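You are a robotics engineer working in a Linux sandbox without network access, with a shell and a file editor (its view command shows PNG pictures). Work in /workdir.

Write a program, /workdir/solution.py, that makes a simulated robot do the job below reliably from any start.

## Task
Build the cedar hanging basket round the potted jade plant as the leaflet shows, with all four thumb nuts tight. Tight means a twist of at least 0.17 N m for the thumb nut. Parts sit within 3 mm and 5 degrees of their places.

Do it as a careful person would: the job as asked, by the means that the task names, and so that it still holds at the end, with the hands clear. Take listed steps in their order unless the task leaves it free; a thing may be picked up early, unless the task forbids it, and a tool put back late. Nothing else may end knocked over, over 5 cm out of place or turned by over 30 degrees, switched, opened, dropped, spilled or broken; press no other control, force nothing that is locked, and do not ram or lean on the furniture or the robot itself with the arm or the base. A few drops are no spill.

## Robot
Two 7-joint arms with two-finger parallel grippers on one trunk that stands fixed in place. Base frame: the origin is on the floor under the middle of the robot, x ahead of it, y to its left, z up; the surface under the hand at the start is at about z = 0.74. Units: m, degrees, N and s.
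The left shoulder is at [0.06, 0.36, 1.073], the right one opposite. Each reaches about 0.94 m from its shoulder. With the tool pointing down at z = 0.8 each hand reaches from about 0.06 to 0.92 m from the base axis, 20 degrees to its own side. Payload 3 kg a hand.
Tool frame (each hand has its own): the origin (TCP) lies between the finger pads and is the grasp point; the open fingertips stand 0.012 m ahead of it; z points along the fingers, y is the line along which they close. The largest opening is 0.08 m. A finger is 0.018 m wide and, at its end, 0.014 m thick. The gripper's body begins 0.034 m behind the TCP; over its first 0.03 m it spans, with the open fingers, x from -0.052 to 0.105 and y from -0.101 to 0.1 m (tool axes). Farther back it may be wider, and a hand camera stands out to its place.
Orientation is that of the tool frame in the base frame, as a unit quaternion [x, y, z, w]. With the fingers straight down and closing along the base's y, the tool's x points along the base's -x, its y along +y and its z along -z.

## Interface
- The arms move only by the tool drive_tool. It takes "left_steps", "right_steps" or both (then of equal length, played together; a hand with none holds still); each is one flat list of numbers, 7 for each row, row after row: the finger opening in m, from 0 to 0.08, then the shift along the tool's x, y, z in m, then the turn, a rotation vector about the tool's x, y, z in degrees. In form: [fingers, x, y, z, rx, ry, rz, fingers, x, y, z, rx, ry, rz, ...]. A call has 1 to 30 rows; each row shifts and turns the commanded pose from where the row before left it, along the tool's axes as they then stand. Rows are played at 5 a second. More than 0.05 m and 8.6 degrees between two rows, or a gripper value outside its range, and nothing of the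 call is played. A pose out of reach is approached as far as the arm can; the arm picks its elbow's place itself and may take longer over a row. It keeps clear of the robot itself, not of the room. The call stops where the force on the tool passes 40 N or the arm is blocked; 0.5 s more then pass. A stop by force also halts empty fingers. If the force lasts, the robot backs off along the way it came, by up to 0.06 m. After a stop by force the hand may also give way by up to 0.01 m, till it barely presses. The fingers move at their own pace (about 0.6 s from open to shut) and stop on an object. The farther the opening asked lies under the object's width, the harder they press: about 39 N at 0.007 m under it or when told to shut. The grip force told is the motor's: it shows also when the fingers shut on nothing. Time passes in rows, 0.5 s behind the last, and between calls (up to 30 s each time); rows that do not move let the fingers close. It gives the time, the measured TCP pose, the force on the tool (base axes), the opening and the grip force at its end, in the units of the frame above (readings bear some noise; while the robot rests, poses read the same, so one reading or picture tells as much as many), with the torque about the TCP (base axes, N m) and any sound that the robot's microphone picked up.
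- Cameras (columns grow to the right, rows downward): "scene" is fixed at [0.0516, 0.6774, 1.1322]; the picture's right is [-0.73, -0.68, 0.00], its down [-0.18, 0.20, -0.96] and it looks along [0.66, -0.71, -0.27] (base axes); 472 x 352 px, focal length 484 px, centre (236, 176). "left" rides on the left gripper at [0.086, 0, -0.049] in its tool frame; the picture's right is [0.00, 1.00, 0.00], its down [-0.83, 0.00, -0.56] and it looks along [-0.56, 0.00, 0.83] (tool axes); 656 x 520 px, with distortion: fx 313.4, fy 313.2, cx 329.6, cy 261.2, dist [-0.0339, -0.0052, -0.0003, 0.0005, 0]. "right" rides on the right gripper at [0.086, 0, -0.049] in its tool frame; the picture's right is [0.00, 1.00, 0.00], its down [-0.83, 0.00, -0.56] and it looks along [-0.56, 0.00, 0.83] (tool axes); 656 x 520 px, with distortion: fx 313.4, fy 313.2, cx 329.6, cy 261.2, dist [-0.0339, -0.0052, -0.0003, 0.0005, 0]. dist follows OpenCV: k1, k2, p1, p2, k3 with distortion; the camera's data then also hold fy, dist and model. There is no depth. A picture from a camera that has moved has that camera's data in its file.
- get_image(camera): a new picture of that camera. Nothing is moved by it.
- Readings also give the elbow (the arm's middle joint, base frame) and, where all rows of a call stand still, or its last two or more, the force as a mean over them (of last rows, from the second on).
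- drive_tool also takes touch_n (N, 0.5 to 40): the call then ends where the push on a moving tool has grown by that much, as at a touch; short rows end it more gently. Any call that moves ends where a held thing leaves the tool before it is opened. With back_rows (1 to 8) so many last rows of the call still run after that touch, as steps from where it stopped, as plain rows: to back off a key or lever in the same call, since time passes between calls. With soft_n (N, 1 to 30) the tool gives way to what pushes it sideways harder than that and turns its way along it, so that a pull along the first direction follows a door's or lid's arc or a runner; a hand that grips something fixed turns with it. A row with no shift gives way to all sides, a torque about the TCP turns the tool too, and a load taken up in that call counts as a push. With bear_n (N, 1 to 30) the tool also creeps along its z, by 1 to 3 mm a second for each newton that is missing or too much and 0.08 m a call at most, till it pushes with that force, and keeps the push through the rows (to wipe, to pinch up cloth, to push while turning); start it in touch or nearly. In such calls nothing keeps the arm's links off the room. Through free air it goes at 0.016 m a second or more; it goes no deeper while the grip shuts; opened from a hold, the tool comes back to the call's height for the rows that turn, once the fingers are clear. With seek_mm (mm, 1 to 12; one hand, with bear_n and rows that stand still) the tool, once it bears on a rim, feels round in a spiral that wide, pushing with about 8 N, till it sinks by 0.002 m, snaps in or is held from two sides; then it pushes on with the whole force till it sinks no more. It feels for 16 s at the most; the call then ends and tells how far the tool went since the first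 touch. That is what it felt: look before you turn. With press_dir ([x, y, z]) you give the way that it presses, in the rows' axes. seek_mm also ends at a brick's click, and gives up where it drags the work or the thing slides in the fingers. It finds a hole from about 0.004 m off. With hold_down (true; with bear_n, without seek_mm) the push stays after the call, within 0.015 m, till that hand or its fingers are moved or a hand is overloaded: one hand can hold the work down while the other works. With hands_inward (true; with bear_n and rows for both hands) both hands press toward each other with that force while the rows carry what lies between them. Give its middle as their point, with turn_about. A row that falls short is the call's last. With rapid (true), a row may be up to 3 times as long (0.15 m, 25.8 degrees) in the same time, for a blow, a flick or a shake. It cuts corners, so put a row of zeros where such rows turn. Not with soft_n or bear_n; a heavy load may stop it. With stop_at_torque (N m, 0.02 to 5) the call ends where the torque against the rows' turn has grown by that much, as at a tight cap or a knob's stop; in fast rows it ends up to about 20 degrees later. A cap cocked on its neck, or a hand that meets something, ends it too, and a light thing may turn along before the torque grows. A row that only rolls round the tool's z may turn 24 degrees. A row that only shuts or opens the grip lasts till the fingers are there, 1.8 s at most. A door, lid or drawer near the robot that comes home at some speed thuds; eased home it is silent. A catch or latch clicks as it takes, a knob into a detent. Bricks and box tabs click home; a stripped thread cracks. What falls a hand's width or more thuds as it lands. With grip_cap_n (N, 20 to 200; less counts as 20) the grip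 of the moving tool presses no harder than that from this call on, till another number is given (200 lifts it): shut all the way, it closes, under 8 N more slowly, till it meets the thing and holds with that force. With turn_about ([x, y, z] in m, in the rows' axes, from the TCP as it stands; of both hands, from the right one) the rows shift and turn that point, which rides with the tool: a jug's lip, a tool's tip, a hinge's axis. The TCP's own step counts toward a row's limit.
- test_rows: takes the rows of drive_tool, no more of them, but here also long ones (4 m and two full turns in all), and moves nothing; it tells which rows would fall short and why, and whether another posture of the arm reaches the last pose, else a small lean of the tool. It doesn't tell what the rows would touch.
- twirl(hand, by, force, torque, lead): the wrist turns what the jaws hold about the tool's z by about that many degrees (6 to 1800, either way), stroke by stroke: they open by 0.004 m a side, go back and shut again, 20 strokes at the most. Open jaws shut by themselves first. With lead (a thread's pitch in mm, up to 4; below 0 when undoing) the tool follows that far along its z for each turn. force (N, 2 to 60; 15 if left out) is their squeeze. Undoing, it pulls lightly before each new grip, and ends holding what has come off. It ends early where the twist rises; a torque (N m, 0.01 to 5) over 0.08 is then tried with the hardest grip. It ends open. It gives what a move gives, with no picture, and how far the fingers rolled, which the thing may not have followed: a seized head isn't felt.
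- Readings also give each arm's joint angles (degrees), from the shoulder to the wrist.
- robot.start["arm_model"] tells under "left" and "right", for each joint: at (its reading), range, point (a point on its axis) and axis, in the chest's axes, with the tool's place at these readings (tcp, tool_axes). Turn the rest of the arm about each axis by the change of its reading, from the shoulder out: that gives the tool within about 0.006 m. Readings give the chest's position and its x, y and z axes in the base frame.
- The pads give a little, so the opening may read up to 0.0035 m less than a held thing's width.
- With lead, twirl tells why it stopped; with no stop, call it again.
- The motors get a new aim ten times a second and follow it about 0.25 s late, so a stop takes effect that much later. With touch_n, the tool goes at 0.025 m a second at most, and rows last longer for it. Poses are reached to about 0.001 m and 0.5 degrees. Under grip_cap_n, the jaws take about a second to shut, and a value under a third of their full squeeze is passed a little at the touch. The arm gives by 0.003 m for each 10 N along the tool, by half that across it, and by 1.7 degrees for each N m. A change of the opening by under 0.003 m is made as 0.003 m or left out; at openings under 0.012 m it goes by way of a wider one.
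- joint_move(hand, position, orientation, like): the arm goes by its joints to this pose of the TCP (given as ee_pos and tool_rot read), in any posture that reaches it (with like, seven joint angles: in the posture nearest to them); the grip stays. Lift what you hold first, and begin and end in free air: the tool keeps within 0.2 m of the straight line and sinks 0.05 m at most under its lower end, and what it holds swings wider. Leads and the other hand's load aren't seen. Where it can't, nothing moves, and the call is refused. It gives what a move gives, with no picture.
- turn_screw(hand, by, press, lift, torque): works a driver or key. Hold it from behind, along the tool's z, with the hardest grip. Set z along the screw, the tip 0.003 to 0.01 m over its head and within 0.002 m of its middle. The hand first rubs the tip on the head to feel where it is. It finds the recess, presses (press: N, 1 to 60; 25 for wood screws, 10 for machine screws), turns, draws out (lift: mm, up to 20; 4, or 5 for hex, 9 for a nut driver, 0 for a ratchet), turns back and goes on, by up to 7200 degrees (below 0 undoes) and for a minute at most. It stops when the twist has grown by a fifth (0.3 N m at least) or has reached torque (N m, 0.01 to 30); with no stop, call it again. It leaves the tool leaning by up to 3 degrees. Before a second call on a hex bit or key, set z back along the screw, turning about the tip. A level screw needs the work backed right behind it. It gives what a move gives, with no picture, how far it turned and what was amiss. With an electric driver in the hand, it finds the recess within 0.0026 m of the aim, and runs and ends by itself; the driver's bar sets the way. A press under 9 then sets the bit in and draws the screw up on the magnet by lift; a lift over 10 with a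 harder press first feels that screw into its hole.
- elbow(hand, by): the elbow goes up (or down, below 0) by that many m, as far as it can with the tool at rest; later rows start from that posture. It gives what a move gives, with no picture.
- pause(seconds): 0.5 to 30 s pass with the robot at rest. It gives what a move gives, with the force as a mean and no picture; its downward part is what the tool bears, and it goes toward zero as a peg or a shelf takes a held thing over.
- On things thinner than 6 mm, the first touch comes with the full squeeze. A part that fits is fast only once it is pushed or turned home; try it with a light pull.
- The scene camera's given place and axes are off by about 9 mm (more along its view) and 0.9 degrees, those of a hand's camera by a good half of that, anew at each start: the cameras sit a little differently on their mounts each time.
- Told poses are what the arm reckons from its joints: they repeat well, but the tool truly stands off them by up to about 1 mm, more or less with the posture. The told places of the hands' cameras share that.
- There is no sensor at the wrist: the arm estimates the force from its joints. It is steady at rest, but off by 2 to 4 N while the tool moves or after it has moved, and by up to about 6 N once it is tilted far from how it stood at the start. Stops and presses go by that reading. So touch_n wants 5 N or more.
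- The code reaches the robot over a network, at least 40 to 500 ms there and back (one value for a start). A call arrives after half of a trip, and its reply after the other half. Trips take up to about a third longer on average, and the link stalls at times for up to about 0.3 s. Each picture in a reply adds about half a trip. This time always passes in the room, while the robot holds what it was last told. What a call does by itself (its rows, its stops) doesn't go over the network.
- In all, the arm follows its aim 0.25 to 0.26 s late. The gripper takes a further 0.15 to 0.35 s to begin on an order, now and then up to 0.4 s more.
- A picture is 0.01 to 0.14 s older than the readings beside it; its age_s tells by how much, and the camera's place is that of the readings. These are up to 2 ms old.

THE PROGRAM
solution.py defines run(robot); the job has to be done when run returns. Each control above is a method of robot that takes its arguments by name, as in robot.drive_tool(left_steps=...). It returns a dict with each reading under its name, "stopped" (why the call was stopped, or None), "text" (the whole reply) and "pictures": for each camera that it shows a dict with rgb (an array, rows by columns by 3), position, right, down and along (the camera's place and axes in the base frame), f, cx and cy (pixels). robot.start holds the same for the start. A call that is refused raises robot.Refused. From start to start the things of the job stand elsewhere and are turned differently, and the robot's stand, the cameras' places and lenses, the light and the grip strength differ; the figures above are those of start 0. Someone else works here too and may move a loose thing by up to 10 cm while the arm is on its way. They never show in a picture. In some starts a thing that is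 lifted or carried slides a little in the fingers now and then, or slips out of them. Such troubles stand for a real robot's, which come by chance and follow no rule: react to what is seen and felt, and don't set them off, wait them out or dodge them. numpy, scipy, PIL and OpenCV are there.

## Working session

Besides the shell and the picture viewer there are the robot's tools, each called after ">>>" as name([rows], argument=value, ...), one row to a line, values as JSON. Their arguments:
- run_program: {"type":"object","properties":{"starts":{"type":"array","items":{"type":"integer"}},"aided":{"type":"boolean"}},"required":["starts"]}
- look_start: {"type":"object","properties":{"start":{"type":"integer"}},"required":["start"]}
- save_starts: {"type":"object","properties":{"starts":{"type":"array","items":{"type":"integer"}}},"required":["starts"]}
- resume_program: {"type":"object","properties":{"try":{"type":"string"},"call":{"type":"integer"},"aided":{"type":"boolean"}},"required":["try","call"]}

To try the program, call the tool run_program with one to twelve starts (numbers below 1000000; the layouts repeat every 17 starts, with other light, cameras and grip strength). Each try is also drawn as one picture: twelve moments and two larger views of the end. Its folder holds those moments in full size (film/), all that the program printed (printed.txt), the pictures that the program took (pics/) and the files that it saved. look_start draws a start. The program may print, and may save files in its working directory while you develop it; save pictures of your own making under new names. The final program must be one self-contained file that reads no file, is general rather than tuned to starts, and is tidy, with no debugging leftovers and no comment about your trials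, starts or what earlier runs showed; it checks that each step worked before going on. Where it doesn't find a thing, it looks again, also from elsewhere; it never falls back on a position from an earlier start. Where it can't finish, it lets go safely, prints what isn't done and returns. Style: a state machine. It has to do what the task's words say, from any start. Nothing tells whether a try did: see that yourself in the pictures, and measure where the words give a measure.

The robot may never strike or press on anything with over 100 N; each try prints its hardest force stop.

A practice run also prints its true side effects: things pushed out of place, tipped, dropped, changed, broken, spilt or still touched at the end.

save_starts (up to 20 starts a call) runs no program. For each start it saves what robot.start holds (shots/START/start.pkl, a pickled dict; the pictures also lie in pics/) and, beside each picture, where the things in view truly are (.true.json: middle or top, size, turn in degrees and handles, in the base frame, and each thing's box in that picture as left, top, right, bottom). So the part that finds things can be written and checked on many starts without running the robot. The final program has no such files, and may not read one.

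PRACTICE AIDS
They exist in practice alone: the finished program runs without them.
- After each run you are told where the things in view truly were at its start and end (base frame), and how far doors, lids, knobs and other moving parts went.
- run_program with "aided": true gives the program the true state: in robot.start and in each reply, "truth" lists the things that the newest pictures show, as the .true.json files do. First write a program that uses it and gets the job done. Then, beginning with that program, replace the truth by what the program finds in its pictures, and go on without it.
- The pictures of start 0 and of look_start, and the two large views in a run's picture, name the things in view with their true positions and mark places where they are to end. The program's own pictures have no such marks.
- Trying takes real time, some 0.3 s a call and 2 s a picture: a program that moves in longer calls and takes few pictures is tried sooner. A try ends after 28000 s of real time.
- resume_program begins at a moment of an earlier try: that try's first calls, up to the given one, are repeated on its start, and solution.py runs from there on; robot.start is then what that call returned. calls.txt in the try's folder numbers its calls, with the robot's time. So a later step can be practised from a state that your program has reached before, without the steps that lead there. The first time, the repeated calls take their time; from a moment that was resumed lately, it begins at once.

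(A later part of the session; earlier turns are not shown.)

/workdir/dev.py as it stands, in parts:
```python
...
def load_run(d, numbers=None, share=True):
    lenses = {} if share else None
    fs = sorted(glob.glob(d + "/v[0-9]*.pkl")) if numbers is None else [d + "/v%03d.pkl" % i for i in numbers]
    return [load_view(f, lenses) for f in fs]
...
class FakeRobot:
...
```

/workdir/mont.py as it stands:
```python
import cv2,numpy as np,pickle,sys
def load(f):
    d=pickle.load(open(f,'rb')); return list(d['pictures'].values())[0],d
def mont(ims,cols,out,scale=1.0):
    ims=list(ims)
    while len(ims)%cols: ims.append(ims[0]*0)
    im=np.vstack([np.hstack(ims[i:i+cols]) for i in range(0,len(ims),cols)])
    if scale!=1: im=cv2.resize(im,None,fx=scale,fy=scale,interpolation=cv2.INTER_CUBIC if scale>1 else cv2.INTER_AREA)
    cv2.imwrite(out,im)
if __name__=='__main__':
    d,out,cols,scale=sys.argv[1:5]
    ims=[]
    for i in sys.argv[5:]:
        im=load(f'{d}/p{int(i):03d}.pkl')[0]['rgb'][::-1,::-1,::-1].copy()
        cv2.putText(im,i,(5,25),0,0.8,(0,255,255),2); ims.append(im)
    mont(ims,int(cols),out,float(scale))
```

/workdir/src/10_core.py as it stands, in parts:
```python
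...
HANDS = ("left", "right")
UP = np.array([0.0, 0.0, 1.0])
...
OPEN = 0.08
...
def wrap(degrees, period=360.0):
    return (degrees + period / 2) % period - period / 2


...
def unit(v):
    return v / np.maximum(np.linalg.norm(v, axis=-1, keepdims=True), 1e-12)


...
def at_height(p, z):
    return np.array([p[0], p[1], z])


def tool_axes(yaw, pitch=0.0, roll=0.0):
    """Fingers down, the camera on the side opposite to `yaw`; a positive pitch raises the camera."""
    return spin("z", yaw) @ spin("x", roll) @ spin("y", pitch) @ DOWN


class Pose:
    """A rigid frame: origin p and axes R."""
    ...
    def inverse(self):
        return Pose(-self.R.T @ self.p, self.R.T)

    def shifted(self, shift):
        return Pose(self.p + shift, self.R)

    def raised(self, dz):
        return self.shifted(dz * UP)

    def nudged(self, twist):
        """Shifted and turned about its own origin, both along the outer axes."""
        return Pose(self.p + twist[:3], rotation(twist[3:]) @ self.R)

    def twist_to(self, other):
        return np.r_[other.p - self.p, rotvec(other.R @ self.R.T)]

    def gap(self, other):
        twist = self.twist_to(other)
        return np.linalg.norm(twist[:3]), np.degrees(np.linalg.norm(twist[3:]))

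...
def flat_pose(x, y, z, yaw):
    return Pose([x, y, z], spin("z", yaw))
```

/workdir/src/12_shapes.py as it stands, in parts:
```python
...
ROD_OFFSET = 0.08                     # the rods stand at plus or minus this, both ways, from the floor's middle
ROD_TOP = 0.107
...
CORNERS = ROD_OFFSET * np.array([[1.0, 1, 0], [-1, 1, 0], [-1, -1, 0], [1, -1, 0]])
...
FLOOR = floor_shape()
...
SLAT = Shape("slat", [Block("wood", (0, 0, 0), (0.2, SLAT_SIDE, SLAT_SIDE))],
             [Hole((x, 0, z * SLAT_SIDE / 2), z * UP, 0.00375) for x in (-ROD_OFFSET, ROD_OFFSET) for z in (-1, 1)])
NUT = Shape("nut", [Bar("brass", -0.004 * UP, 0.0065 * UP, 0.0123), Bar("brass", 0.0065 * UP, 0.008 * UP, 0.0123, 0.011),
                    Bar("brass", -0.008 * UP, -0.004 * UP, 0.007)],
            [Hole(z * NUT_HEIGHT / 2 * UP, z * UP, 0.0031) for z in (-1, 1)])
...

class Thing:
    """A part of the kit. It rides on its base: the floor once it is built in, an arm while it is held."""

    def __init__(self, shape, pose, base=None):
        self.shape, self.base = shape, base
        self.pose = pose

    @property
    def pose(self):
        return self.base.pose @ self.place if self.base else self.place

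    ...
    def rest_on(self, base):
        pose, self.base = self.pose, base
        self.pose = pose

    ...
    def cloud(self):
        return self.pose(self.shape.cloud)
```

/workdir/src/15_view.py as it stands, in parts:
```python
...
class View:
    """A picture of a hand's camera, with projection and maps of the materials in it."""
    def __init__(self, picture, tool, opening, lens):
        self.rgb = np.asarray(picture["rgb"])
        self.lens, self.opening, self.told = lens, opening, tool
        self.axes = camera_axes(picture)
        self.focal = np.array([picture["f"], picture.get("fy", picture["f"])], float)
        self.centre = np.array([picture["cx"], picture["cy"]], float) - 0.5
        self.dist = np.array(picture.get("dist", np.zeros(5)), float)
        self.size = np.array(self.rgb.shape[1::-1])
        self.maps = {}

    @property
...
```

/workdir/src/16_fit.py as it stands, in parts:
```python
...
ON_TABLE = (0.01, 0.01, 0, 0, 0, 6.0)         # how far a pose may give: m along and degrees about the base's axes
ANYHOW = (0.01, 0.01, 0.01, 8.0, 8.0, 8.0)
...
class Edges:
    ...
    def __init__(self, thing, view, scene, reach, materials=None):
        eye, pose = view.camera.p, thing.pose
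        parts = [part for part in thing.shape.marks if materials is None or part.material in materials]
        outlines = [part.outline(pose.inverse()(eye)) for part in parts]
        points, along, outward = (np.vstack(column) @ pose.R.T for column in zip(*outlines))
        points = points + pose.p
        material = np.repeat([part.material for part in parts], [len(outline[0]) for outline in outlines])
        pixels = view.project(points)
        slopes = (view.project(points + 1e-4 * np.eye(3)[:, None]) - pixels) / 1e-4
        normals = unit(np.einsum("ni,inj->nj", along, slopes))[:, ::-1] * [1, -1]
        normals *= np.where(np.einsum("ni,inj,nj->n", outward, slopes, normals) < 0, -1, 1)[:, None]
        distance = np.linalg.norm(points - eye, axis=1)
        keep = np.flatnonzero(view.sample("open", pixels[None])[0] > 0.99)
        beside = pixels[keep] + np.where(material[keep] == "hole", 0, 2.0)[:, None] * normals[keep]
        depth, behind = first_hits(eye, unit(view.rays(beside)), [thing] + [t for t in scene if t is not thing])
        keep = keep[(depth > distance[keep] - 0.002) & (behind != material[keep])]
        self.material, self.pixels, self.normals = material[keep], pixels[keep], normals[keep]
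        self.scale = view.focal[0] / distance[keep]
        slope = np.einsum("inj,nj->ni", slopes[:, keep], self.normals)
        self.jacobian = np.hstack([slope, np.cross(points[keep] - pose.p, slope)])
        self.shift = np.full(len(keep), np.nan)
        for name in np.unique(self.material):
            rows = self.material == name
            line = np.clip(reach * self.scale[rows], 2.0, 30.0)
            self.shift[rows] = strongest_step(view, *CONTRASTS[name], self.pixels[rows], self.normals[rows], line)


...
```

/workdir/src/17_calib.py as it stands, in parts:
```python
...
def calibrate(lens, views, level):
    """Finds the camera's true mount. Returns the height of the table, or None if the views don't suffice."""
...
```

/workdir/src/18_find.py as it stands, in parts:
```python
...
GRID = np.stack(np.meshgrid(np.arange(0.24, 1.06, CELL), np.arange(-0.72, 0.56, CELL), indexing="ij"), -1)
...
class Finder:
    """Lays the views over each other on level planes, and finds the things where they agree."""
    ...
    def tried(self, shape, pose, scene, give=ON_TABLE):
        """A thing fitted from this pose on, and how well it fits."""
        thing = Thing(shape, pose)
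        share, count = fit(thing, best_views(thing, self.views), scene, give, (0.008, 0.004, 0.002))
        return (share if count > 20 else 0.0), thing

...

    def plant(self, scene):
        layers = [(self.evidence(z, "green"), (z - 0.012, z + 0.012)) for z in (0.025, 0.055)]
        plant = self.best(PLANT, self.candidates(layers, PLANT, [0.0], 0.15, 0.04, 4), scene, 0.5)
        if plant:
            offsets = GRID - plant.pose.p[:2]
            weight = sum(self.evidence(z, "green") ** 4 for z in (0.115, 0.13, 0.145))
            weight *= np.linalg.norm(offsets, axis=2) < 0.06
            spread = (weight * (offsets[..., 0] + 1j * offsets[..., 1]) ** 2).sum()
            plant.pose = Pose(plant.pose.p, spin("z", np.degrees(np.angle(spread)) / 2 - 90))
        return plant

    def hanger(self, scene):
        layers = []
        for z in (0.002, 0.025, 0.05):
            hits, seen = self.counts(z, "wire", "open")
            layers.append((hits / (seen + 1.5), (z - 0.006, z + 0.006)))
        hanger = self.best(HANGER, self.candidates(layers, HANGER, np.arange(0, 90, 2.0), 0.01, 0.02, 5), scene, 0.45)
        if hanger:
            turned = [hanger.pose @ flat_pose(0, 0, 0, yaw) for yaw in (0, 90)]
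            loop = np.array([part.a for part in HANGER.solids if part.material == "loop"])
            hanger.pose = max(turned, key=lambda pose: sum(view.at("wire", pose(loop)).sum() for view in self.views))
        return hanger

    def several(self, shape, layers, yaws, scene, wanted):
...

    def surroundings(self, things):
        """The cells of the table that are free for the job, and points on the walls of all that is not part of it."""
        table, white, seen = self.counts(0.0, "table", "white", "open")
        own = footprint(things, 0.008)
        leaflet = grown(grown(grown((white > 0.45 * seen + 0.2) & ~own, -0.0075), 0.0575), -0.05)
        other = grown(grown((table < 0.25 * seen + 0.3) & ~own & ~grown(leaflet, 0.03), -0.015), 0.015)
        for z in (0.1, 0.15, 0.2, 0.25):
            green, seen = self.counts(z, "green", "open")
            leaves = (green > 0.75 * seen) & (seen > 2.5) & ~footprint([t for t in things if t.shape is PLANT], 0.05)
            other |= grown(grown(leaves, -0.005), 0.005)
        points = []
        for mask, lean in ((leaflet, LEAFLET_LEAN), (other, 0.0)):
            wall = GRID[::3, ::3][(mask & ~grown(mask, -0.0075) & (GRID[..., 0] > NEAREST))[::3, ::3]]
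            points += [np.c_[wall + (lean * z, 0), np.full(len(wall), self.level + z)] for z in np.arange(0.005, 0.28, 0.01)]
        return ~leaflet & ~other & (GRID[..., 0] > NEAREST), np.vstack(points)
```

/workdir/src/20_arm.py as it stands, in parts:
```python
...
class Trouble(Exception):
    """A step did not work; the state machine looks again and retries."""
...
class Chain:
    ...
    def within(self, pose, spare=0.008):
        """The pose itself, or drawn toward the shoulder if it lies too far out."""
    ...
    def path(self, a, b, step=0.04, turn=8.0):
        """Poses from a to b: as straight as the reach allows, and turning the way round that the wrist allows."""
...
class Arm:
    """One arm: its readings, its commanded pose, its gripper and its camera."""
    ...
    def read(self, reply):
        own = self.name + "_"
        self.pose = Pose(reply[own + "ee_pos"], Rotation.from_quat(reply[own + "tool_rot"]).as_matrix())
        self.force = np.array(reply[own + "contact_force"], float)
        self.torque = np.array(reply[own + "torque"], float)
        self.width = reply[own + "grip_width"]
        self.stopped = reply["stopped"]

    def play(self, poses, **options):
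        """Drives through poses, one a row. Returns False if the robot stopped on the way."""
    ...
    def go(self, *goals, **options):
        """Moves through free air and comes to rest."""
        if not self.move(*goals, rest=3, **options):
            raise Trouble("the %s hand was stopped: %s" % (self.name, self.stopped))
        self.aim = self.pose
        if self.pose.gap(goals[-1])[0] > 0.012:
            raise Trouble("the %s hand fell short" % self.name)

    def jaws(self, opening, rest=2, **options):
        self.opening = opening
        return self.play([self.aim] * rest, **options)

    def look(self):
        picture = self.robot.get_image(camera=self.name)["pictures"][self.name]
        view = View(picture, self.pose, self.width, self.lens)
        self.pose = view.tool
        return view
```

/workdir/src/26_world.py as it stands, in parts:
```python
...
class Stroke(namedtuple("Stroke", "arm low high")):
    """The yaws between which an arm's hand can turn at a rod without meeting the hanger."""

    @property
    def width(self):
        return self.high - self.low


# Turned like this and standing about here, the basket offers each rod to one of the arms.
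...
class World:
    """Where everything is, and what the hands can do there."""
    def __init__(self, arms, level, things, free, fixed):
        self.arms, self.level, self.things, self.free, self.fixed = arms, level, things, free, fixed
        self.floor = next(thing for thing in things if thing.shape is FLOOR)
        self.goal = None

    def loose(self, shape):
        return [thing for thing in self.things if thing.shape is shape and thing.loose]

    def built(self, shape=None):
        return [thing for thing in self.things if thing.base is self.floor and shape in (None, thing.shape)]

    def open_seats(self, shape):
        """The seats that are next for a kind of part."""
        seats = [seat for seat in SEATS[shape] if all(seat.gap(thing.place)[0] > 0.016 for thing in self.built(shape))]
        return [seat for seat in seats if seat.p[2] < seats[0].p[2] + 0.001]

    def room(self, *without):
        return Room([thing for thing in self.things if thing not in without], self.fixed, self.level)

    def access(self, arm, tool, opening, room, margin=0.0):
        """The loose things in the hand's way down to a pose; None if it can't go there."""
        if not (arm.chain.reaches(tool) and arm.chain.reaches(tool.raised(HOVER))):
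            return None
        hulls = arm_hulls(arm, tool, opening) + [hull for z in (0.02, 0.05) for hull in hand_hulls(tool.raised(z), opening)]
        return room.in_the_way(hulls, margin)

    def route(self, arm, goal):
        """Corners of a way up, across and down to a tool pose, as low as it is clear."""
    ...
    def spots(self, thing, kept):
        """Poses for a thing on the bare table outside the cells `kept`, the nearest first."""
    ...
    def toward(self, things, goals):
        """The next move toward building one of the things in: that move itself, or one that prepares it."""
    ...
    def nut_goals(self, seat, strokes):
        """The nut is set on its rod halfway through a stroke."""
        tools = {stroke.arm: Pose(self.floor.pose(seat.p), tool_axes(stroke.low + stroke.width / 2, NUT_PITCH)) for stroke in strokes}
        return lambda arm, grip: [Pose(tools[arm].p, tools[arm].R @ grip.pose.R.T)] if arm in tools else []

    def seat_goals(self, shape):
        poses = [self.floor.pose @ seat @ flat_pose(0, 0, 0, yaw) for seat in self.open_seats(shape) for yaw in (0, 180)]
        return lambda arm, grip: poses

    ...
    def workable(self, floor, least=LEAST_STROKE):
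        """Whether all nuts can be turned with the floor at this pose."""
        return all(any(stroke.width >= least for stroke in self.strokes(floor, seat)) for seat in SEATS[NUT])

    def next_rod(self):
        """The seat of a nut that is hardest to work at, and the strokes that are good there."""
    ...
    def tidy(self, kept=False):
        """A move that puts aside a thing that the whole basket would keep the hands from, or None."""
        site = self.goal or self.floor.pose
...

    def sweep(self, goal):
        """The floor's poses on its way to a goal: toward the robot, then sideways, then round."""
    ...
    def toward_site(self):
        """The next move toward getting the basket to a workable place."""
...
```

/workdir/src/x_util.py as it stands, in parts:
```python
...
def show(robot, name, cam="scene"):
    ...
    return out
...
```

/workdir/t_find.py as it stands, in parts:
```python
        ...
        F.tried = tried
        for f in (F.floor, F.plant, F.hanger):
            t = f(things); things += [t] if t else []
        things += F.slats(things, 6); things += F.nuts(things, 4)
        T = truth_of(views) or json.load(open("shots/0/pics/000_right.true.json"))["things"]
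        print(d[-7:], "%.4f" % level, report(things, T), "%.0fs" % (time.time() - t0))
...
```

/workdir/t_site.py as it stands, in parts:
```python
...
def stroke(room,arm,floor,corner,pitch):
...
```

```bash
cd /workdir; grep -v "look" runs/013_start3/log.txt | sed -n 1,200p | cut -c1-260 | tail -32; python3 - <<'EOF'
from dev import *
v=load_run("runs/015_start37",[21])[0]
t=v.truth
print(type(t), t.keys() if isinstance(t,dict) else "")
print((t["things"] if isinstance(t,dict) else t)[:3])
print({k:(x if k!="things" else "") for k,x in t.items()} if isinstance(t,dict) else "")
print(v.told.gap(v.tool))
s=FakeRobot().start; print(s.keys()); print(s["left_tool_rot"])
EOF
```

```text
   22.2 TRUTH thumb nut [0.829, -0.349, 0.748] 143.0 0
   22.2 TRUTH thumb nut [0.618, -0.195, 0.849] -72.0 0
   22.2 TRUTH basket floor [0.706, -0.125, 0.793] -96.0 0
   49.4     . r [ 0.6181 -0.1967  0.8604] yaw -0.1 tilt 0.3 F [-1.3  0.1 -0.2] Tz 0.05 w 0.0378 0.1 q [ 26  24 -10 121   7  36  12]  {'fingers rolled': 270.0, 'strokes': 3} 
   49.4 TRUTH thumb nut [0.524, -0.087, 0.748] 22.0 0
   49.4 TRUTH thumb nut [0.791, -0.271, 0.748] -96.0 0
   49.4 TRUTH thumb nut [0.829, -0.349, 0.748] 143.0 0
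   49.4 TRUTH thumb nut [0.617, -0.196, 0.848] 16.0 0
   49.4 TRUTH basket floor [0.705, -0.126, 0.793] -96.0 0
  101.2     . r [ 0.6151 -0.197   0.8592] yaw -0.6 tilt 0.6 F [-0.3  0.9  0.4] Tz 0.14 w 0.0378 0.1 q [ 28  24 -11 122   7  35  12]  {'fingers rolled': 720.0, 'strokes': 6} 
  101.2 TRUTH thumb nut [0.524, -0.087, 0.748] 22.0 0
  101.2 TRUTH thumb nut [0.791, -0.271, 0.748] -96.0 0
  101.2 TRUTH thumb nut [0.829, -0.349, 0.748] 143.0 0
  101.2 TRUTH thumb nut [0.615, -0.196, 0.846] 15.0 0
  101.2 TRUTH basket floor [0.704, -0.127, 0.793] -97.0 0
  165.4     . r [ 0.6119 -0.1978  0.8579] yaw -121.4 tilt 0.8 F [-1.6  1.  -0.2] Tz -0.06 w 0.0376 0.1 q [ 55  29 -39 121  28  38 119]  {'fingers rolled': 1020.0, 'strokes': 7} 
  165.4 TRUTH thumb nut [0.524, -0.087, 0.748] 22.0 0
  165.4 TRUTH thumb nut [0.791, -0.271, 0.748] -96.0 0
  165.4 TRUTH thumb nut [0.829, -0.349, 0.748] 143.0 0
  165.4 TRUTH thumb nut [0.613, -0.196, 0.843] 74.0 0
  165.4 TRUTH basket floor [0.703, -0.127, 0.793] -98.0 0
  194.7     . r [ 0.6111 -0.1968  0.8588] yaw -100.3 tilt 0.3 F [ 0.6  0.4 -1. ] Tz 0.25 w 0.0374 0.0 q [ 49  27 -32 121  23  37 101] STOP the twist at the wrist rose to the torque asked for {'fingers rolled': 140.0, 'strokes': 3} 
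  194.7 TRUTH thumb nut [0.524, -0.087, 0.748] 22.0 0
  194.7 TRUTH thumb nut [0.791, -0.271, 0.748] -96.0 0
  194.7 TRUTH thumb nut [0.612, -0.194, 0.843] -85.0 0
  194.7 TRUTH basket floor [0.716, -0.149, 0.793] -112.0 0
  233.3     . r [ 0.6117 -0.1944  0.857 ] yaw 41.0 tilt 0.2 F [ 0.  -0.4 -0.3] Tz 0.16 w 0.0 24.5 q [ 18  23  -2 122   1  35 -25] STOP the grip shut on nothing {'fingers rolled': 146.0, 'strokes': 3} 
  233.3 TRUTH thumb nut [0.524, -0.087, 0.748] 22.0 0
  233.3 TRUTH thumb nut [0.806, -0.284, 0.748] -94.0 0
  233.3 TRUTH thumb nut [0.829, -0.349, 0.748] 143.0 0
  233.3 TRUTH thumb nut [0.637, -0.19, 0.843] -110.0 0
  233.3 TRUTH basket floor [0.75, -0.19, 0.793] -135.0 0
<class 'list'> 
[{'name': 'basket floor', 'centre': [0.706, -0.125, 0.793], 'size': [0.2, 0.2, 0.107], 'yaw': -96.0, 'tilt': 0, 'foot_top_z': [0.74, 0.847]}, {'name': 'cedar slat', 'centre': [0.478, 0.128, 0.75], 'size': [0.2, 0.02, 0.02], 'yaw': 157.0, 'tilt': 0, 'foot_top_z': [0.74, 0.76]}, {'name': 'cedar slat', 'centre': [0.629, 0.177, 0.75], 'size': [0.2, 0.02, 0.02], 'yaw': -94.0, 'tilt': 0, 'foot_top_z': [0.74, 0.76]}]

(np.float64(0.0), np.float64(0.039573082110780006))
dict_keys(['stopped', 'text', 'clock', 'left_ee_pos', 'left_tool_rot', 'left_contact_force', 'left_torque', 'left_grip_width', 'left_gripper_force', 'left_joint angles', 'left_elbow', 'right_ee_pos', 'right_tool_rot', 'right_contact_force', 'right_torque', 'right_grip_width', 'right_gripper_force', 'right_joint angles', 'right_elbow', 'chest position', 'chest axes', 'pictures', 'arm_model'])
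[0.0, 1.0, 0.0, 0.0]
```

```bash
cd /workdir; python3 - <<'EOF'
s=open('src/15_view.py').read()
s=s.replace("        self.maps = {}\n","        self.maps, self.held = {}, []\n",1)
open('src/15_view.py','w').write(s)
s=open('src/16_fit.py').read()
s=s.replace("[thing] + [t for t in scene if t is not thing])","[thing] + view.held + [t for t in scene if t is not thing])")
open('src/16_fit.py','w').write(s)
s=open('src/26_world.py').read()
s=s.replace('''    def built(self, shape=None):''','''    @property
    def standing(self):
        return [thing for thing in self.things if thing.base not in self.arms]

    def built(self, shape=None):''')
s=s.replace('''        self.goal = None

    def loose''','''        self.goal, self.tight = None, []

    def loose''')
open('src/26_world.py','w').write(s)
s=open('src/18_find.py').read()
s=s.replace('''    def surroundings(self, things):''','''    def confirms(self, thing, scene, give):
        share, fitted = self.tried(thing.shape, thing.pose, [other for other in scene if other is not thing], give)
        if share > 0.5:
            thing.pose = fitted.pose
        return share > 0.5

    def kit(self, known):
        """All parts that the views show. Those known from before are first looked for where they were."""
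        things = [thing for thing in known if not thing.loose or self.confirms(thing, known, ON_TABLE if thing.pose.tilt < 1 else ANYHOW)]
        floor = next((thing for thing in things if thing.shape is FLOOR), None)
        if floor is None or not self.confirms(floor, things, ON_TABLE):
            found = self.floor([thing for thing in things if thing.loose])
            if found is None:
                return [thing for thing in things if thing.loose]
            if floor is None:
                things.append(found)
            else:
                floor.pose = flat_pose(*found.pose.p, floor.pose.yaw + wrap(found.pose.yaw - floor.pose.yaw, 180))
        for shape, search in ((PLANT, self.plant), (HANGER, self.hanger), (SLAT, self.slats), (NUT, self.nuts)):
            wanted = KIT[shape] - sum(thing.shape is shape for thing in things)
            things += search(things, wanted) if wanted else []
        return things

    def surroundings(self, things):''')
s=s.replace('''    def plant(self, scene):''','''    def plant(self, scene, wanted):''').replace('''    def hanger(self, scene):''','''    def hanger(self, scene, wanted):''')
s=s.replace('''        return plant
''','''        return [plant] if plant else []
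''').replace('''        return hanger
''','''        return [hanger] if hanger else []
''')
open('src/18_find.py','w').write(s)
s=open('src/12_shapes.py').read()
s=s.replace('''

class Thing:''','''KIT = {FLOOR: 1, SLAT: 6, PLANT: 1, HANGER: 1, NUT: 4}


class Thing:''')
open('src/12_shapes.py','w').write(s)
s=open('t_find.py').read()
s=s.replace('''        for f in (F.floor, F.plant, F.hanger):
            t = f(things); things += [t] if t else []
        things += F.slats(things, 6); things += F.nuts(things, 4)
''','''        things = F.kit([])
''')
open('t_find.py','w').write(s)
EOF
cat > src/30_skills.py <<'EOF'


# ---------------------------------------------------------------- handling things

STANDING = (0.01, 0.01, 0.001, 0, 0, 6.0)
SEATED = (0.002, 0.002, 0.002, 2.0, 2.0, 2.0)
IN_HAND = {SLAT: (0.003, 0.0004, 0.002, 1.0, 4.0, 1.0), PLANT: (0.002, 0.001, 0.002, 3.0, 4.0, 0),
           HANGER: (0.002, 0.0004, 0.002, 1.5, 4.0, 2.0), NUT: (0.0007, 0.0003, 0.0015, 0.5, 3.0, 0)}
# The points of a part that lead the way onto the rods or into the ring, and how well they have to be lined up.
LEADS = {SLAT: (np.array([[-ROD_OFFSET, 0, -0.01], [ROD_OFFSET, 0, -0.01]]), 0.0005), PLANT: (np.zeros((1, 3)), 0.001),
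         HANGER: (CORNERS, 0.0007), NUT: (np.array([[0, 0, -0.008]]), 0.0003)}
THREAD_PITCH = 0.001
THREAD_LENGTH = 0.006                 # a nut drops onto its rod till it stands this far above its seat
TIGHT_TWIST = 0.3


class Hands:
    """What the hands do. Each skill checks its result and raises Trouble if it is not as it should be."""

    def __init__(self, world):
        self.world = world

    # ------------------------------------------------------------ going and looking

    def park(self, arm):
        if arm.aim.gap(arm.parking)[0] > 0.02:
            arm.go(*self.world.route(arm, arm.parking))

    def travel(self, arm, tool):
        for other in self.world.arms:
            if other is not arm:
                self.park(other)
        arm.go(*self.world.route(arm, tool))

    def locate(self, thing, views, give=STANDING, least=0.4):
        """Fits a thing to the views, of which the last one has to show it."""
        before, scene = thing.pose, self.world.standing
        share, count = fit(thing, views[-1:], scene, give, (0.008, 0.004, 0.002))
        if share < least or count < 10:
            thing.pose = before
            raise Trouble("the %s is not where it should be" % thing.shape.name)
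        fit(thing, views, scene, give, (0.003, 0.0015))

    def watch(self, arm):
        """A picture in which the load's pose in the hand is measured anew."""
        view, load = arm.look(), arm.load
        before = load.place
        share, _ = fit(load, [view], self.world.standing, IN_HAND[load.shape], (0.008, 0.004, 0.002, 0.0015), frame=view.tool)
        if share < 0.35:
            load.place = before
            raise Trouble("the %s has shifted in the hand" % load.shape.name)
        view.held = [Thing(load.shape, load.pose)]
        return view

    # ------------------------------------------------------------ taking and letting go

    def reach_for(self, move):
        """Brings the open fingers down to their grip, by eye."""
        arm, thing, grip = move.arm, move.thing, move.grip
        arm.opening = grip.opening
        self.travel(arm, (thing.pose @ grip.pose).raised(HOVER))
        views = [arm.look()]
        give = STANDING if thing.pose.tilt < 1 else ANYHOW
        self.locate(thing, views, give)
        for height in (0.015, 0.0):
            tool = thing.pose @ grip.pose
            if self.world.access(arm, tool, grip.opening, self.world.room(thing), -0.0015) != []:
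                raise Trouble("the way to the %s is not free" % thing.shape.name)
            if not arm.move(tool.raised(height + 0.012), tool.raised(height), step=0.005, rest=3, touch_n=9):
                raise Trouble("the hand met something on its way to the %s" % thing.shape.name)
            arm.aim = arm.pose
            views.append(arm.look())
            self.locate(thing, views, give)

    def grasp(self, arm, width):
        arm.jaws(0.0)
        if abs(arm.width - width) > 0.003:
            raise Trouble("the fingers did not close on what they should")

    def take(self, move):
        arm, thing = move.arm, move.thing
        self.reach_for(move)
        nominal = move.grip.pose.inverse()
        place = nominal.shifted(((arm.pose.inverse() @ thing.pose).p - nominal.p) * (1, 0, 1))
        self.grasp(arm, move.grip.width)
        arm.load, thing.base, thing.place = thing, arm, place
        arm.go(arm.aim.raised(0.02), step=0.005)
        self.watch(arm)

    def let_go(self, arm, opening):
        """Opens the fingers and draws the hand back up."""
        if arm.load:
            arm.load.rest_on(None)
            arm.load = None
        arm.jaws(opening)
        arm.go(arm.aim.raised(0.02), step=0.01)
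        arm.go(arm.chain.within(arm.aim.raised(HOVER - 0.02)))

    def tool_for(self, arm, pose):
        """The tool's pose that puts the load at a pose."""
        return pose @ arm.load.pose.inverse() @ arm.aim

    def set_down(self, arm, goal, opening):
        thing = arm.load
        self.travel(arm, self.tool_for(arm, goal.raised(0.02)))
        self.watch(arm)
        arm.go(self.tool_for(arm, goal.raised(0.006)))
        arm.move(arm.aim.shifted((goal.p[2] - thing.pose.p[2] - 0.001) * UP), step=0.002, rest=1, touch_n=6)
        self.let_go(arm, opening)
        thing.pose = flat_pose(*thing.pose.p[:2], goal.p[2], thing.pose.yaw)
        self.locate(thing, [arm.look()])

    # ------------------------------------------------------------ moving things on the table

    def perform(self, move):
        """Carries out a move that prepares the building."""
        arm, thing, grip = move.arm, move.thing, move.grip
        if grip.use is Use.SLIDE:
            self.slide(move)
        elif grip.use is Use.RAKE:
            self.rake(move)
        else:
            self.take(move)
            self.set_down(arm, move.goal, grip.opening)

    def slide(self, move):
        arm, floor = move.arm, move.thing
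        self.reach_for(move)
        self.grasp(arm, move.grip.width)
        hold = floor.pose.inverse() @ arm.aim
        way = [pose @ hold for pose in self.world.sweep(move.goal)]
        arrived = arm.play([pose for a, b in zip(way, way[1:]) for pose in arm.chain.path(a, b, 0.016, 4.0)] + way[-1:] * 2)
        floor.pose = flat_pose(*(arm.pose @ hold.inverse()).p[:2], self.world.level, (arm.pose @ hold.inverse()).yaw)
        self.let_go(arm, move.grip.opening)
        self.locate(floor, [arm.look()])
        if not arrived:
            raise Trouble("the basket stuck on its way")
        self.world.goal = None

    def rake(self, move):
        arm, slat = move.arm, move.thing
        shift = at_height(move.goal.p - slat.pose.p, 0)
        self.reach_for(move)
        arm.move(arm.aim.shifted(shift), step=0.005, rest=1, touch_n=15)
        arm.go(arm.aim.shifted(-0.004 * unit(shift)), step=0.005)
        slat.pose = slat.pose.shifted(shift - 0.003 * unit(shift))
        arm.go(arm.chain.within(arm.aim.raised(HOVER)))
        self.locate(slat, [arm.look()])

    # ------------------------------------------------------------ building parts in

    def line_up(self, arm, seat):
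        """Brings the load to just above the rods' tips, right over its seat (a pose in the floor's frame)."""
        load, floor = arm.load, self.world.floor
        leads, tolerance = LEADS[load.shape]
        entry = seat.raised(ROD_TOP - seat.p[2] - load.shape.low[2])
        over = self.tool_for(arm, (floor.pose @ entry).raised(0.02))
        aside = {SLAT: at_height(floor.pose.p - over.p, 0), NUT: 0.035 * over.R[:, 1]}.get(load.shape, np.zeros(3))
        views = []
        for attempt, height in enumerate((0.02, 0.012, 0.004, 0.004, 0.004, 0.004)):
            goal = (floor.pose @ entry).raised(height)
            if attempt == 0:
                self.travel(arm, over.shifted(aside))
            else:
                tool = self.tool_for(arm, self.corrected(load, goal))
                arm.go(tool.raised(0.008), tool, step=0.02)
            views = views[:2] + [self.watch(arm)]
            self.locate(floor, views, (0.003, 0.003, 0.001, 0, 0, 1.5), 0.3)
            misses = (floor.pose @ entry)(leads) - load.pose(leads)
            if attempt > 1 and np.linalg.norm(misses[:, :2], axis=1).max() < tolerance:
                break
        return misses.mean(0)

    @staticmethod
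    def corrected(load, goal):
        """The goal, but with as much of the load's present turn as is too small to be worth setting right."""
        twist = load.pose.twist_to(goal)
        twist[3:5] *= np.degrees(np.linalg.norm(twist[3:5])) > 0.8
        twist[5] *= load.shape is not NUT
        return load.pose.nudged(twist)

    def build_in(self, move):
        """Takes a slat, the plant or the hanger and lowers it into its seat."""
        arm, part, floor = move.arm, move.thing, self.world.floor
        seat = floor.pose.inverse() @ move.goal
        self.take(move)
        miss = self.line_up(arm, seat)
        held = part.place
        free = arm.move(arm.aim.shifted(miss - 0.011 * UP), step=0.002, rest=3, touch_n=9)
        self.watch(arm)
        if not free or held.gap(part.place)[1] > 2.0:
            raise Trouble("the %s caught on its way in" % part.shape.name)
        for above, step in ((0.004, 0.005), (-0.001, 0.002)):
            drop = (floor.pose @ seat).p[2] + above - part.pose.p[2]
            if drop < 0 and not arm.move(arm.aim.raised(drop), step=step, rest=2, touch_n=9):
                break
        if part.pose.p[2] - (floor.pose @ seat).p[2] > 0.005:
            raise Trouble("the %s stuck above its seat" % part.shape.name)
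        self.let_go(arm, move.grip.opening)
        self.locate(part, [arm.look()], SEATED)
        if not self.world.settle(part):
            raise Trouble("the %s does not sit in its seat" % part.shape.name)

    def start_nut(self, move):
        """Takes a nut and sets it on its rod."""
        arm, nut, floor = move.arm, move.thing, self.world.floor
        seat = floor.pose.inverse() @ move.goal
        self.take(move)
        miss = self.line_up(arm, seat)
        depth = (floor.pose @ seat).p[2] + THREAD_LENGTH - nut.pose.p[2]
        arm.move(arm.aim.shifted(at_height(miss, depth - 0.001)), step=0.0015, rest=2, touch_n=7)
        if nut.pose.p[2] - (floor.pose @ seat).p[2] > THREAD_LENGTH + 0.0025:
            arm.play([arm.aim] * 2, bear_n=8, seek_mm=3, press_dir=[float(v) for v in -UP @ arm.aim.R])
        self.watch(arm)
        if nut.pose.p[2] - (floor.pose @ seat).p[2] > THREAD_LENGTH + 0.0025:
            raise Trouble("the nut did not go onto its rod")
        nut.rest_on(floor)
        arm.load = None

    def tighten(self, nut, stroke):
        """Turns a nut down, stroke by stroke, till it holds the twist. The hand stands at the nut."""
        arm = stroke.arm
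        seat = min(SEATS[NUT], key=lambda seat: seat.gap(nut.place)[0])
        centre, turned = arm.aim.p, 0.0
        yaw = stroke.low + wrap(arm.aim.yaw + 180 - stroke.low - stroke.width / 2) + stroke.width / 2

        def tool(yaw):
            return Pose(centre - THREAD_PITCH * min(turned / 360, 6) * UP, tool_axes(yaw, NUT_PITCH))

        while turned < 8 * 360:
            self.grasp(arm, 0.0245)
            pace = 8.0 if turned < 4.3 * 360 else 3.0
            free = arm.move(tool(stroke.low), turn=pace, rest=1, stop_at_torque=TIGHT_TWIST)
            turned += wrap(yaw - arm.pose.yaw - 180)
            arm.jaws(0.035)
            if not free:
                break
            yaw = stroke.high
            arm.go(tool(yaw))
        else:
            raise Trouble("the nut does not tighten")
        self.let_go(arm, 0.035)
        nut.place = Pose(seat.p)
        self.locate(nut, [arm.look()], SEATED)
        self.world.tight.append(nut)
EOF
cat > src/40_job.py <<'EOF'


# ---------------------------------------------------------------- the job

# Where each hand looks from to take stock: x, y, z, yaw and pitch of the tool.
SURVEY = {"left": [(0.48, 0.16, 1.05, 0, 25), (0.62, 0.15, 1.06, 0, 10), (0.58, 0.10, 1.03, 55, 0), (0.58, 0.10, 1.03, 0, -5),
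                   (0.58, 0.10, 1.03, -70, 0), (0.60, 0.10, 1.03, -130, 10), (0.68, 0.10, 1.03, -185, 0),
                   (0.74, 0.12, 1.08, -180, 25)],
          "right": [(0.50, -0.32, 1.05, 0, 25), (0.62, -0.42, 1.08, 0, 10), (0.66, -0.52, 1.08, 50, 10),
                    (0.72, -0.25, 1.08, -55, 10), (0.58, -0.08, 1.03, -55, 0), (0.58, -0.08, 1.03, 0, -5),
                    (0.58, -0.04, 1.03, 70, 0), (0.60, -0.04, 1.03, 130, 10), (0.68, -0.04, 1.03, 185, 0),
                    (0.74, -0.32, 1.08, 170, 25)]}
NOMINAL_LEVEL = 0.74
MOST_TROUBLES = 25


class State(Enum):
    SURVEY = "find the parts"
    SITE = "bring the basket's floor within reach"
    SLATS = "stack the slats"
    PLANT = "set the plant in the ring"
    HANGER = "put the hanger on the rods"
    NUTS = "put the nuts on and tighten them"
    CHECK = "check the basket"
    RECOVER = "free the hands"
    STOP = "stand clear"
    DONE = "done"


class Job:
    """The state machine. Each state is a method of its name that returns the next state."""

    def __init__(self, robot):
        self.robot = robot
        self.arms = [Arm(robot, name) for name in HANDS]
        self.world = self.hands = None
        self.troubles = 0

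    def run(self, state=State.SURVEY):
        while state is not State.DONE:
            try:
                state = getattr(self, state.name.lower())()
            except (Trouble, self.robot.Refused) as trouble:
                print("Trouble (%s): %s" % (state.value, trouble))
                self.troubles += 1
                state = State.DONE if state is State.STOP else State.RECOVER if self.troubles < MOST_TROUBLES else State.STOP

    def look_round(self, arm):
        """One hand's views of the table."""
        lift = max([thing.cloud[:, 2].max() - 0.99 for thing in self.world.things] + [0.0]) if self.world else 0.0
        poses = [arm.chain.within(Pose((x, y, z + lift), tool_axes(yaw, pitch))) for x, y, z, yaw, pitch in SURVEY[arm.name]]
        views = []
        arm.opening = OPEN
        for pose in poses:
            if self.world:
                self.hands.travel(arm, pose)
            else:
                arm.go(pose)
            views.append(arm.look())
        return views

    def survey(self):
        views, levels = [], []
        for arm, other in zip(self.arms, self.arms[::-1]):
            if not self.world:
                other.go(Pose(at_height(other.aim.p, 1.12), other.aim.R), other.parking)
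                arm.go(Pose(at_height(arm.aim.p, 1.08), arm.aim.R))
            own = self.look_round(arm)
            levels.append(self.world.level if self.world else calibrate(arm.lens, own, NOMINAL_LEVEL))
            views += own
        if None in levels:
            raise Trouble("the cameras could not be calibrated")
        finder = Finder(views, float(np.mean(levels)))
        things = finder.kit(self.world.things if self.world else [])
        missing = [shape.name for shape in KIT if sum(thing.shape is shape for thing in things) < KIT[shape]]
        if missing:
            raise Trouble("not found: " + ", ".join(missing))
        if self.world:
            self.world.things = things
        else:
            self.world = World(self.arms, finder.level, things, *finder.surroundings(things))
            self.hands = Hands(self.world)
        return State.SITE

    def site(self):
        world = self.world
        if world.built(HANGER) or world.workable(world.floor.pose):
            world.goal = None
            move = None if world.built() else world.tidy()
        else:
            move = world.toward_site()
        if move is None:
            return State.SLATS
        self.hands.perform(move)
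        return State.SITE

    def build(self, shape, state, following):
        """One move toward building in all parts of a kind."""
        if not self.world.loose(shape):
            return following
        move, direct = self.world.toward(self.world.loose(shape), self.world.seat_goals(shape))
        (self.hands.build_in if direct else self.hands.perform)(move)
        return state

    def slats(self):
        return self.build(SLAT, State.SLATS, State.PLANT)

    def plant(self):
        return self.build(PLANT, State.PLANT, State.HANGER)

    def hanger(self):
        return self.build(HANGER, State.HANGER, State.NUTS)

    def nuts(self):
        world = self.world
        if not world.loose(NUT):
            return State.CHECK
        seat, strokes = world.next_rod()
        move, direct = world.toward(world.loose(NUT), world.nut_goals(seat, strokes))
        if direct:
            self.hands.start_nut(move)
            self.hands.tighten(move.thing, next(stroke for stroke in strokes if stroke.arm is move.arm))
        else:
            self.hands.perform(move)
        return State.NUTS

    def check(self):
        return State.STOP

    def recover(self):
        for arm in self.arms if self.world else []:
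            load = arm.load
            if load and arm.width > 0.003:
                arm.go(arm.aim.raised(0.02), step=0.005)
                spot = next(spot for spot in self.world.spots(load, False) if
                            self.world.access(arm, self.hands.tool_for(arm, spot), arm.width + 0.014, self.world.room(load)) == [])
                self.hands.set_down(arm, spot, arm.width + 0.012)
            elif arm.aim.p[2] < 1.0 or load:
                self.hands.let_go(arm, max(arm.width + 0.008 * (arm.opening == 0), 0.02))
        return State.SURVEY

    def stop(self):
        for arm in self.arms if self.world else []:
            self.hands.park(arm)
        return State.DONE


def run(robot):
    Job(robot).run()
EOF
python3 - <<'EOF'
s=open('/workdir/src/26_world.py').read()
s=s.replace('''    def room(self, *without):''','''    def settle(self, part):
        """Counts a part as built in if it sits in an open seat."""
        place = self.floor.pose.inverse() @ part.pose
        for seat in self.open_seats(part.shape):
            if place.gap(seat)[0] < 0.0025 and place.tilt < 3.0 and abs(wrap(place.yaw - seat.yaw, 180)) < 3.0:
                part.base, part.place = self.floor, flat_pose(*place.p[:2], seat.p[2], place.yaw)
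        return not part.loose

    def room(self, *without):''')
open('/workdir/src/26_world.py','w').write(s)
EOF
cat > src/x_log.py <<'EOF'


import pickle, time, builtins, os, copy, traceback
_LOG = open("log.txt", "w")
_CLOCK = [0.0]; _CALLS = [0]; _JOB = []; _TRUTH = [None]
def log(*a):
    _LOG.write("%7.1f " % _CLOCK[0] + " ".join(str(x) for x in a) + "\n"); _LOG.flush()
np.set_printoptions(precision=4, suppress=True, linewidth=200)
_read, _fit, _locate, _watch = Arm.read, fit, Hands.locate, Hands.watch
_COUNT = [0]
_NAMES = {"floor": "basket floor", "slat": "cedar slat", "plant": "potted jade plant", "hanger": "basket hanger", "nut": "thumb nut"}
def _look2(self):
    r = self.robot.get_image(camera=self.name)
    v = View(r["pictures"][self.name], self.pose, self.width, self.lens)
    _COUNT[0] += 1; v.number = _COUNT[0]; _TRUTH[0] = r.get("truth")
    pic = dict(r["pictures"][self.name]); pic["rgb"] = cv2.imencode(".png", pic["rgb"], [cv2.IMWRITE_PNG_COMPRESSION, 1])[1]
    l = self.lens; told = self.pose; self.pose = v.tool
    W = _JOB[0].world if _JOB else None
    world = [(t.shape.name, t.pose.p, t.pose.R) for t in W.things] if W else []
    held = [i for i, t in enumerate(W.things) if t is self.load] if W else []
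    pickle.dump(dict(hand=self.name, picture=pic, p=told.p, R=told.R, width=self.width, truth=r.get("truth"), clock=_CLOCK[0], world=world, held=held,
                     lens=(l.mount.p, l.mount.R, l.told_axes, l.balance)), open("v%03d.pkl" % _COUNT[0], "wb"))
    log("  look", _COUNT[0], self.name)
    return v
def _read2(self, reply):
    _read(self, reply); _CLOCK[0] = reply["clock"]
    extra = {k: v for k, v in reply.items() if not k.startswith(("left", "right", "chest")) and k not in ("stops so far", "text", "pictures", "truth", "clock", "stopped", "arm_model", "scene")}
    log("    .", _CALLS[0], self.name[0], self.pose.p, "yaw %.1f tilt %.1f" % (wrap(self.pose.yaw + 180), 180 - self.pose.tilt), "F", self.force, "Tz %.2f" % self.torque[2], "w", self.width,
        "q", np.round(reply[self.name + '_joint angles']).astype(int), "STOP " + str(self.stopped) if self.stopped else "", extra or "",
        {k: v for k, v in reply.items() if "short" in k} or "")
def truth_of(thing):
    T = [t for t in (_TRUTH[0] or []) if t["name"] == _NAMES[thing.shape.name]]
    if not T: return ""
    t = min(T, key=lambda t: np.linalg.norm(thing.middle - t["centre"]))
    return "ERR %s yaw %.1f tilt %.1f/%s" % (np.round(1000 * (thing.middle - t["centre"]), 1), wrap(thing.pose.yaw - t["yaw"], 180), thing.pose.tilt, t["tilt"])
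_QUIET = [False]
def fit(thing, views, *a, **k):
    before = thing.pose; r = _fit(thing, views, *a, **k)
    if not _QUIET[0]:
        t = before.twist_to(thing.pose)
        log("      fit", thing.shape.name, "held" if k.get("frame") else [v.number for v in views], "%.2f/%d" % r, "by", np.round(1000 * t[:3], 1), np.round(np.degrees(t[3:]), 1), truth_of(thing))
    return r
Arm.look, Arm.read = _look2, _read2
def _traced(cls, name, show=lambda *a, **k: "", after=None):
    old = getattr(cls, name)
    def new(self, *a, **k):
        log(name.upper(), show(*a, **k)); r = old(self, *a, **k)
        if after: log("  ->", name, after(r))
        return r
    setattr(cls, name, new)
def _say(m): return "%s %s %s %s yaw %.0f -> %s yaw %.0f open %.3f" % (m.arm.name, m.grip.use.name, m.thing.shape.name, m.thing.pose.p, m.thing.pose.yaw, m.goal.p, m.goal.yaw, m.grip.opening)
for _n in ("perform", "build_in", "start_nut"): _traced(Hands, _n, _say)
_traced(Hands, "line_up", after=lambda r: np.round(1000 * r, 2))
_traced(Hands, "tighten", lambda nut, s: "%s %.0f..%.0f" % (s.arm.name, s.low, s.high))
_SHAPES = {s.name: s for s in KIT}
def _dump(job, state):
    W = job.world
    if not W or any(a.load for a in job.arms): return
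    pickle.dump(dict(state=state, level=W.level, free=np.packbits(W.free), fixed=W.fixed.astype(np.float32), goal=W.goal and (W.goal.p, W.goal.R), troubles=job.troubles,
                     things=[(t.shape.name, t.place.p, t.place.R, t.base is not None, t in W.tight) for t in W.things],
                     arms=[(a.aim.p, a.aim.R, a.opening, a.lens.mount.p, a.lens.mount.R, a.lens.told_axes, a.lens.balance) for a in job.arms], start=job.start),
                open("s%04d.pkl" % _CALLS[0], "wb"))
def _stated(name):
    old = getattr(Job, name)
    def new(self):
        log("STATE", name, "call", _CALLS[0]); _dump(self, name.upper()); _QUIET[0] = name == "survey"; t = time.process_time()
        try: return old(self)
        except (Trouble, self.robot.Refused) as e:
            log("TROUBLE", e, "|", " ".join("%s:%d" % (f.name, f.lineno) for f in traceback.extract_tb(e.__traceback__)[1:] if f.name != "new")); raise
        finally:
            if name == "survey" and self.world:
                for x in self.world.things: log("      ", x.shape.name, x.pose.p, "%.0f %.0f" % (x.pose.yaw, x.pose.tilt), "built" if x.base else "")
    setattr(Job, name, new)
for _s in State:
    if _s is not State.DONE: _stated(_s.name.lower())
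class _Counted:
    def __init__(self, robot): self._r = robot
    def __getattr__(self, name):
        x = getattr(self._r, name)
        if name in ("start", "Refused"): return x
        def call(*a, **k):
            _CALLS[0] += 1
            return x(*a, **k)
        return call
def restore(robot, path):
    d = pickle.load(open(path, "rb")); now = robot.start
    class R:
        start = d["start"]
    job = Job(R); job.robot = robot; job.start = d["start"]; job.troubles = d["troubles"]
    for a, (p, R_, o, mp, mR, ta, b) in zip(job.arms, d["arms"]):
        a.robot = robot; a.aim = a.pose = Pose(p, R_); a.opening = a.width = o; a.lens.mount = Pose(mp, mR); a.lens.told_axes = ta; a.lens.balance = b
    things = [Thing(_SHAPES[n], Pose(p, R_)) for n, p, R_, _, _ in d["things"]]
    W = job.world = World(job.arms, d["level"], things, np.unpackbits(d["free"])[:GRID[..., 0].size].reshape(GRID.shape[:2]) > 0, d["fixed"].astype(float))
    for t, x in zip(things, d["things"]):
        t.base = W.floor if x[3] else None
        if x[4]: W.tight.append(t)
    W.goal = d["goal"] and Pose(*d["goal"]); job.hands = Hands(W)
    return job, State[d["state"]]
RESUME = None; EXPERIMENT = None
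def run(robot):
    robot = _Counted(robot)
    if RESUME:
        job, state = restore(robot, RESUME); _CALLS[0] = int(RESUME[-8:-4])
    else:
        job, state = Job(robot), State.SURVEY
        job.start = {k: v for k, v in robot.start.items() if k not in ("truth", "pictures")}
        job.start["pictures"] = {h: {k: v for k, v in robot.start["pictures"][h].items() if k != "rgb"} for h in HANDS}
    _JOB.append(job)
    try: EXPERIMENT(job, state) if EXPERIMENT else job.run(state)
    finally: log("END cpu %.0f" % time.process_time())
EOF
echo 'MOST_TROUBLES = 2' > src/x_opt.py
./mk.sh src/x_opt.py; head -20 runs/015_start37/calls.txt | cut -c1-150; ls runs/015_start37 | head -3
```

```text
1 2.6 s drive_tool
2 3.5 s drive_tool
3 5.5 s drive_tool
4 5.5 s get_image
5 7.5 s drive_tool
6 7.6 s get_image
7 10.2 s drive_tool
8 10.2 s get_image
9 12.8 s drive_tool
10 12.9 s get_image
11 15.9 s drive_tool
12 16.0 s get_image
13 18.8 s drive_tool
14 18.8 s get_image
15 21.5 s drive_tool
16 21.5 s get_image
17 23.5 s drive_tool
18 23.6 s get_image
19 30.6 s drive_tool
20 31.6 s drive_tool
calls.txt
film
film.png
```

>>> run_program(starts=[37], aided=true)

```text
start 37: the program ran to its end; ended at 246 s after 143 calls; force stops 0; side effects: none; picture: runs/016_start37/film.png
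truly, at the start (base frame, m): basket floor middle [0.706, -0.125, 0.793], turned -96.0 degrees; cedar slat middle [0.478, 0.128, 0.75], turned 157.0 degrees; cedar slat middle [0.629, 0.177, 0.75], turned -94.0 degrees; cedar slat middle [0.688, 0.117, 0.75], turned -90.0 degrees; cedar slat middle [0.75, 0.132, 0.75], turned -91.0 degrees; cedar slat middle [0.793, 0.105, 0.75], turned 89.0 degrees; cedar slat middle [0.835, 0.127, 0.75], turned -89.0 degrees; potted jade plant middle [0.485, -0.338, 0.818], turned -8.0 degrees; basket hanger middle [0.776, -0.48, 0.862], turned -179.0 degrees; thumb nut middle [0.524, -0.087, 0.748], turned 22.0 degrees; thumb nut middle [0.791, -0.271, 0.748], turned -96.0 degrees; thumb nut middle [0.829, -0.349, 0.748], turned 143.0 degrees; thumb nut middle [0.522, -0.205, 0.748], turned 18.0 degrees; young elephant ear middle [0.59, 0.461, 0.872], turned 0.0 degrees
truly, at the end (base frame, m): basket floor middle [0.706, -0.125, 0.793], turned -96.0 degrees; cedar slat middle [0.478, 0.149, 0.75], turned 158.0 degrees; cedar slat middle [0.629, 0.177, 0.75], turned -94.0 degrees; cedar slat middle [0.688, 0.117, 0.75], turned -90.0 degrees; cedar slat middle [0.75, 0.132, 0.75], turned -91.0 degrees; cedar slat middle [0.793, 0.105, 0.75], turned 89.0 degrees; cedar slat middle [0.835, 0.127, 0.75], turned -89.0 degrees; potted jade plant middle [0.485, -0.338, 0.818], turned -8.0 degrees; basket hanger middle [0.776, -0.48, 0.862], turned -179.0 degrees; thumb nut middle [0.392, 0.059, 0.748], turned 22.0 degrees; thumb nut middle [0.791, -0.271, 0.748], turned -96.0 degrees; thumb nut middle [0.829, -0.349, 0.748], turned 143.0 degrees; thumb nut middle [0.629, -0.329, 0.748], turned 18.0 degrees; watering stake middle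 [0.585, 0.588, 0.808], turned -90.0 degrees; young elephant ear middle [0.59, 0.461, 0.872], turned 0.0 degrees; moss pole middle [0.645, 0.588, 0.857], turned -90.0 degrees
Trouble (bring the basket's floor within reach): the floor is not where it should be
Trouble (bring the basket's floor within reach): the floor is not where it should be
Trouble (stand clear): the right hand was stopped: stopped in row 22 (right hand): the arm was blocked (forearm on something outside); the commanded pose is now the measured one
```

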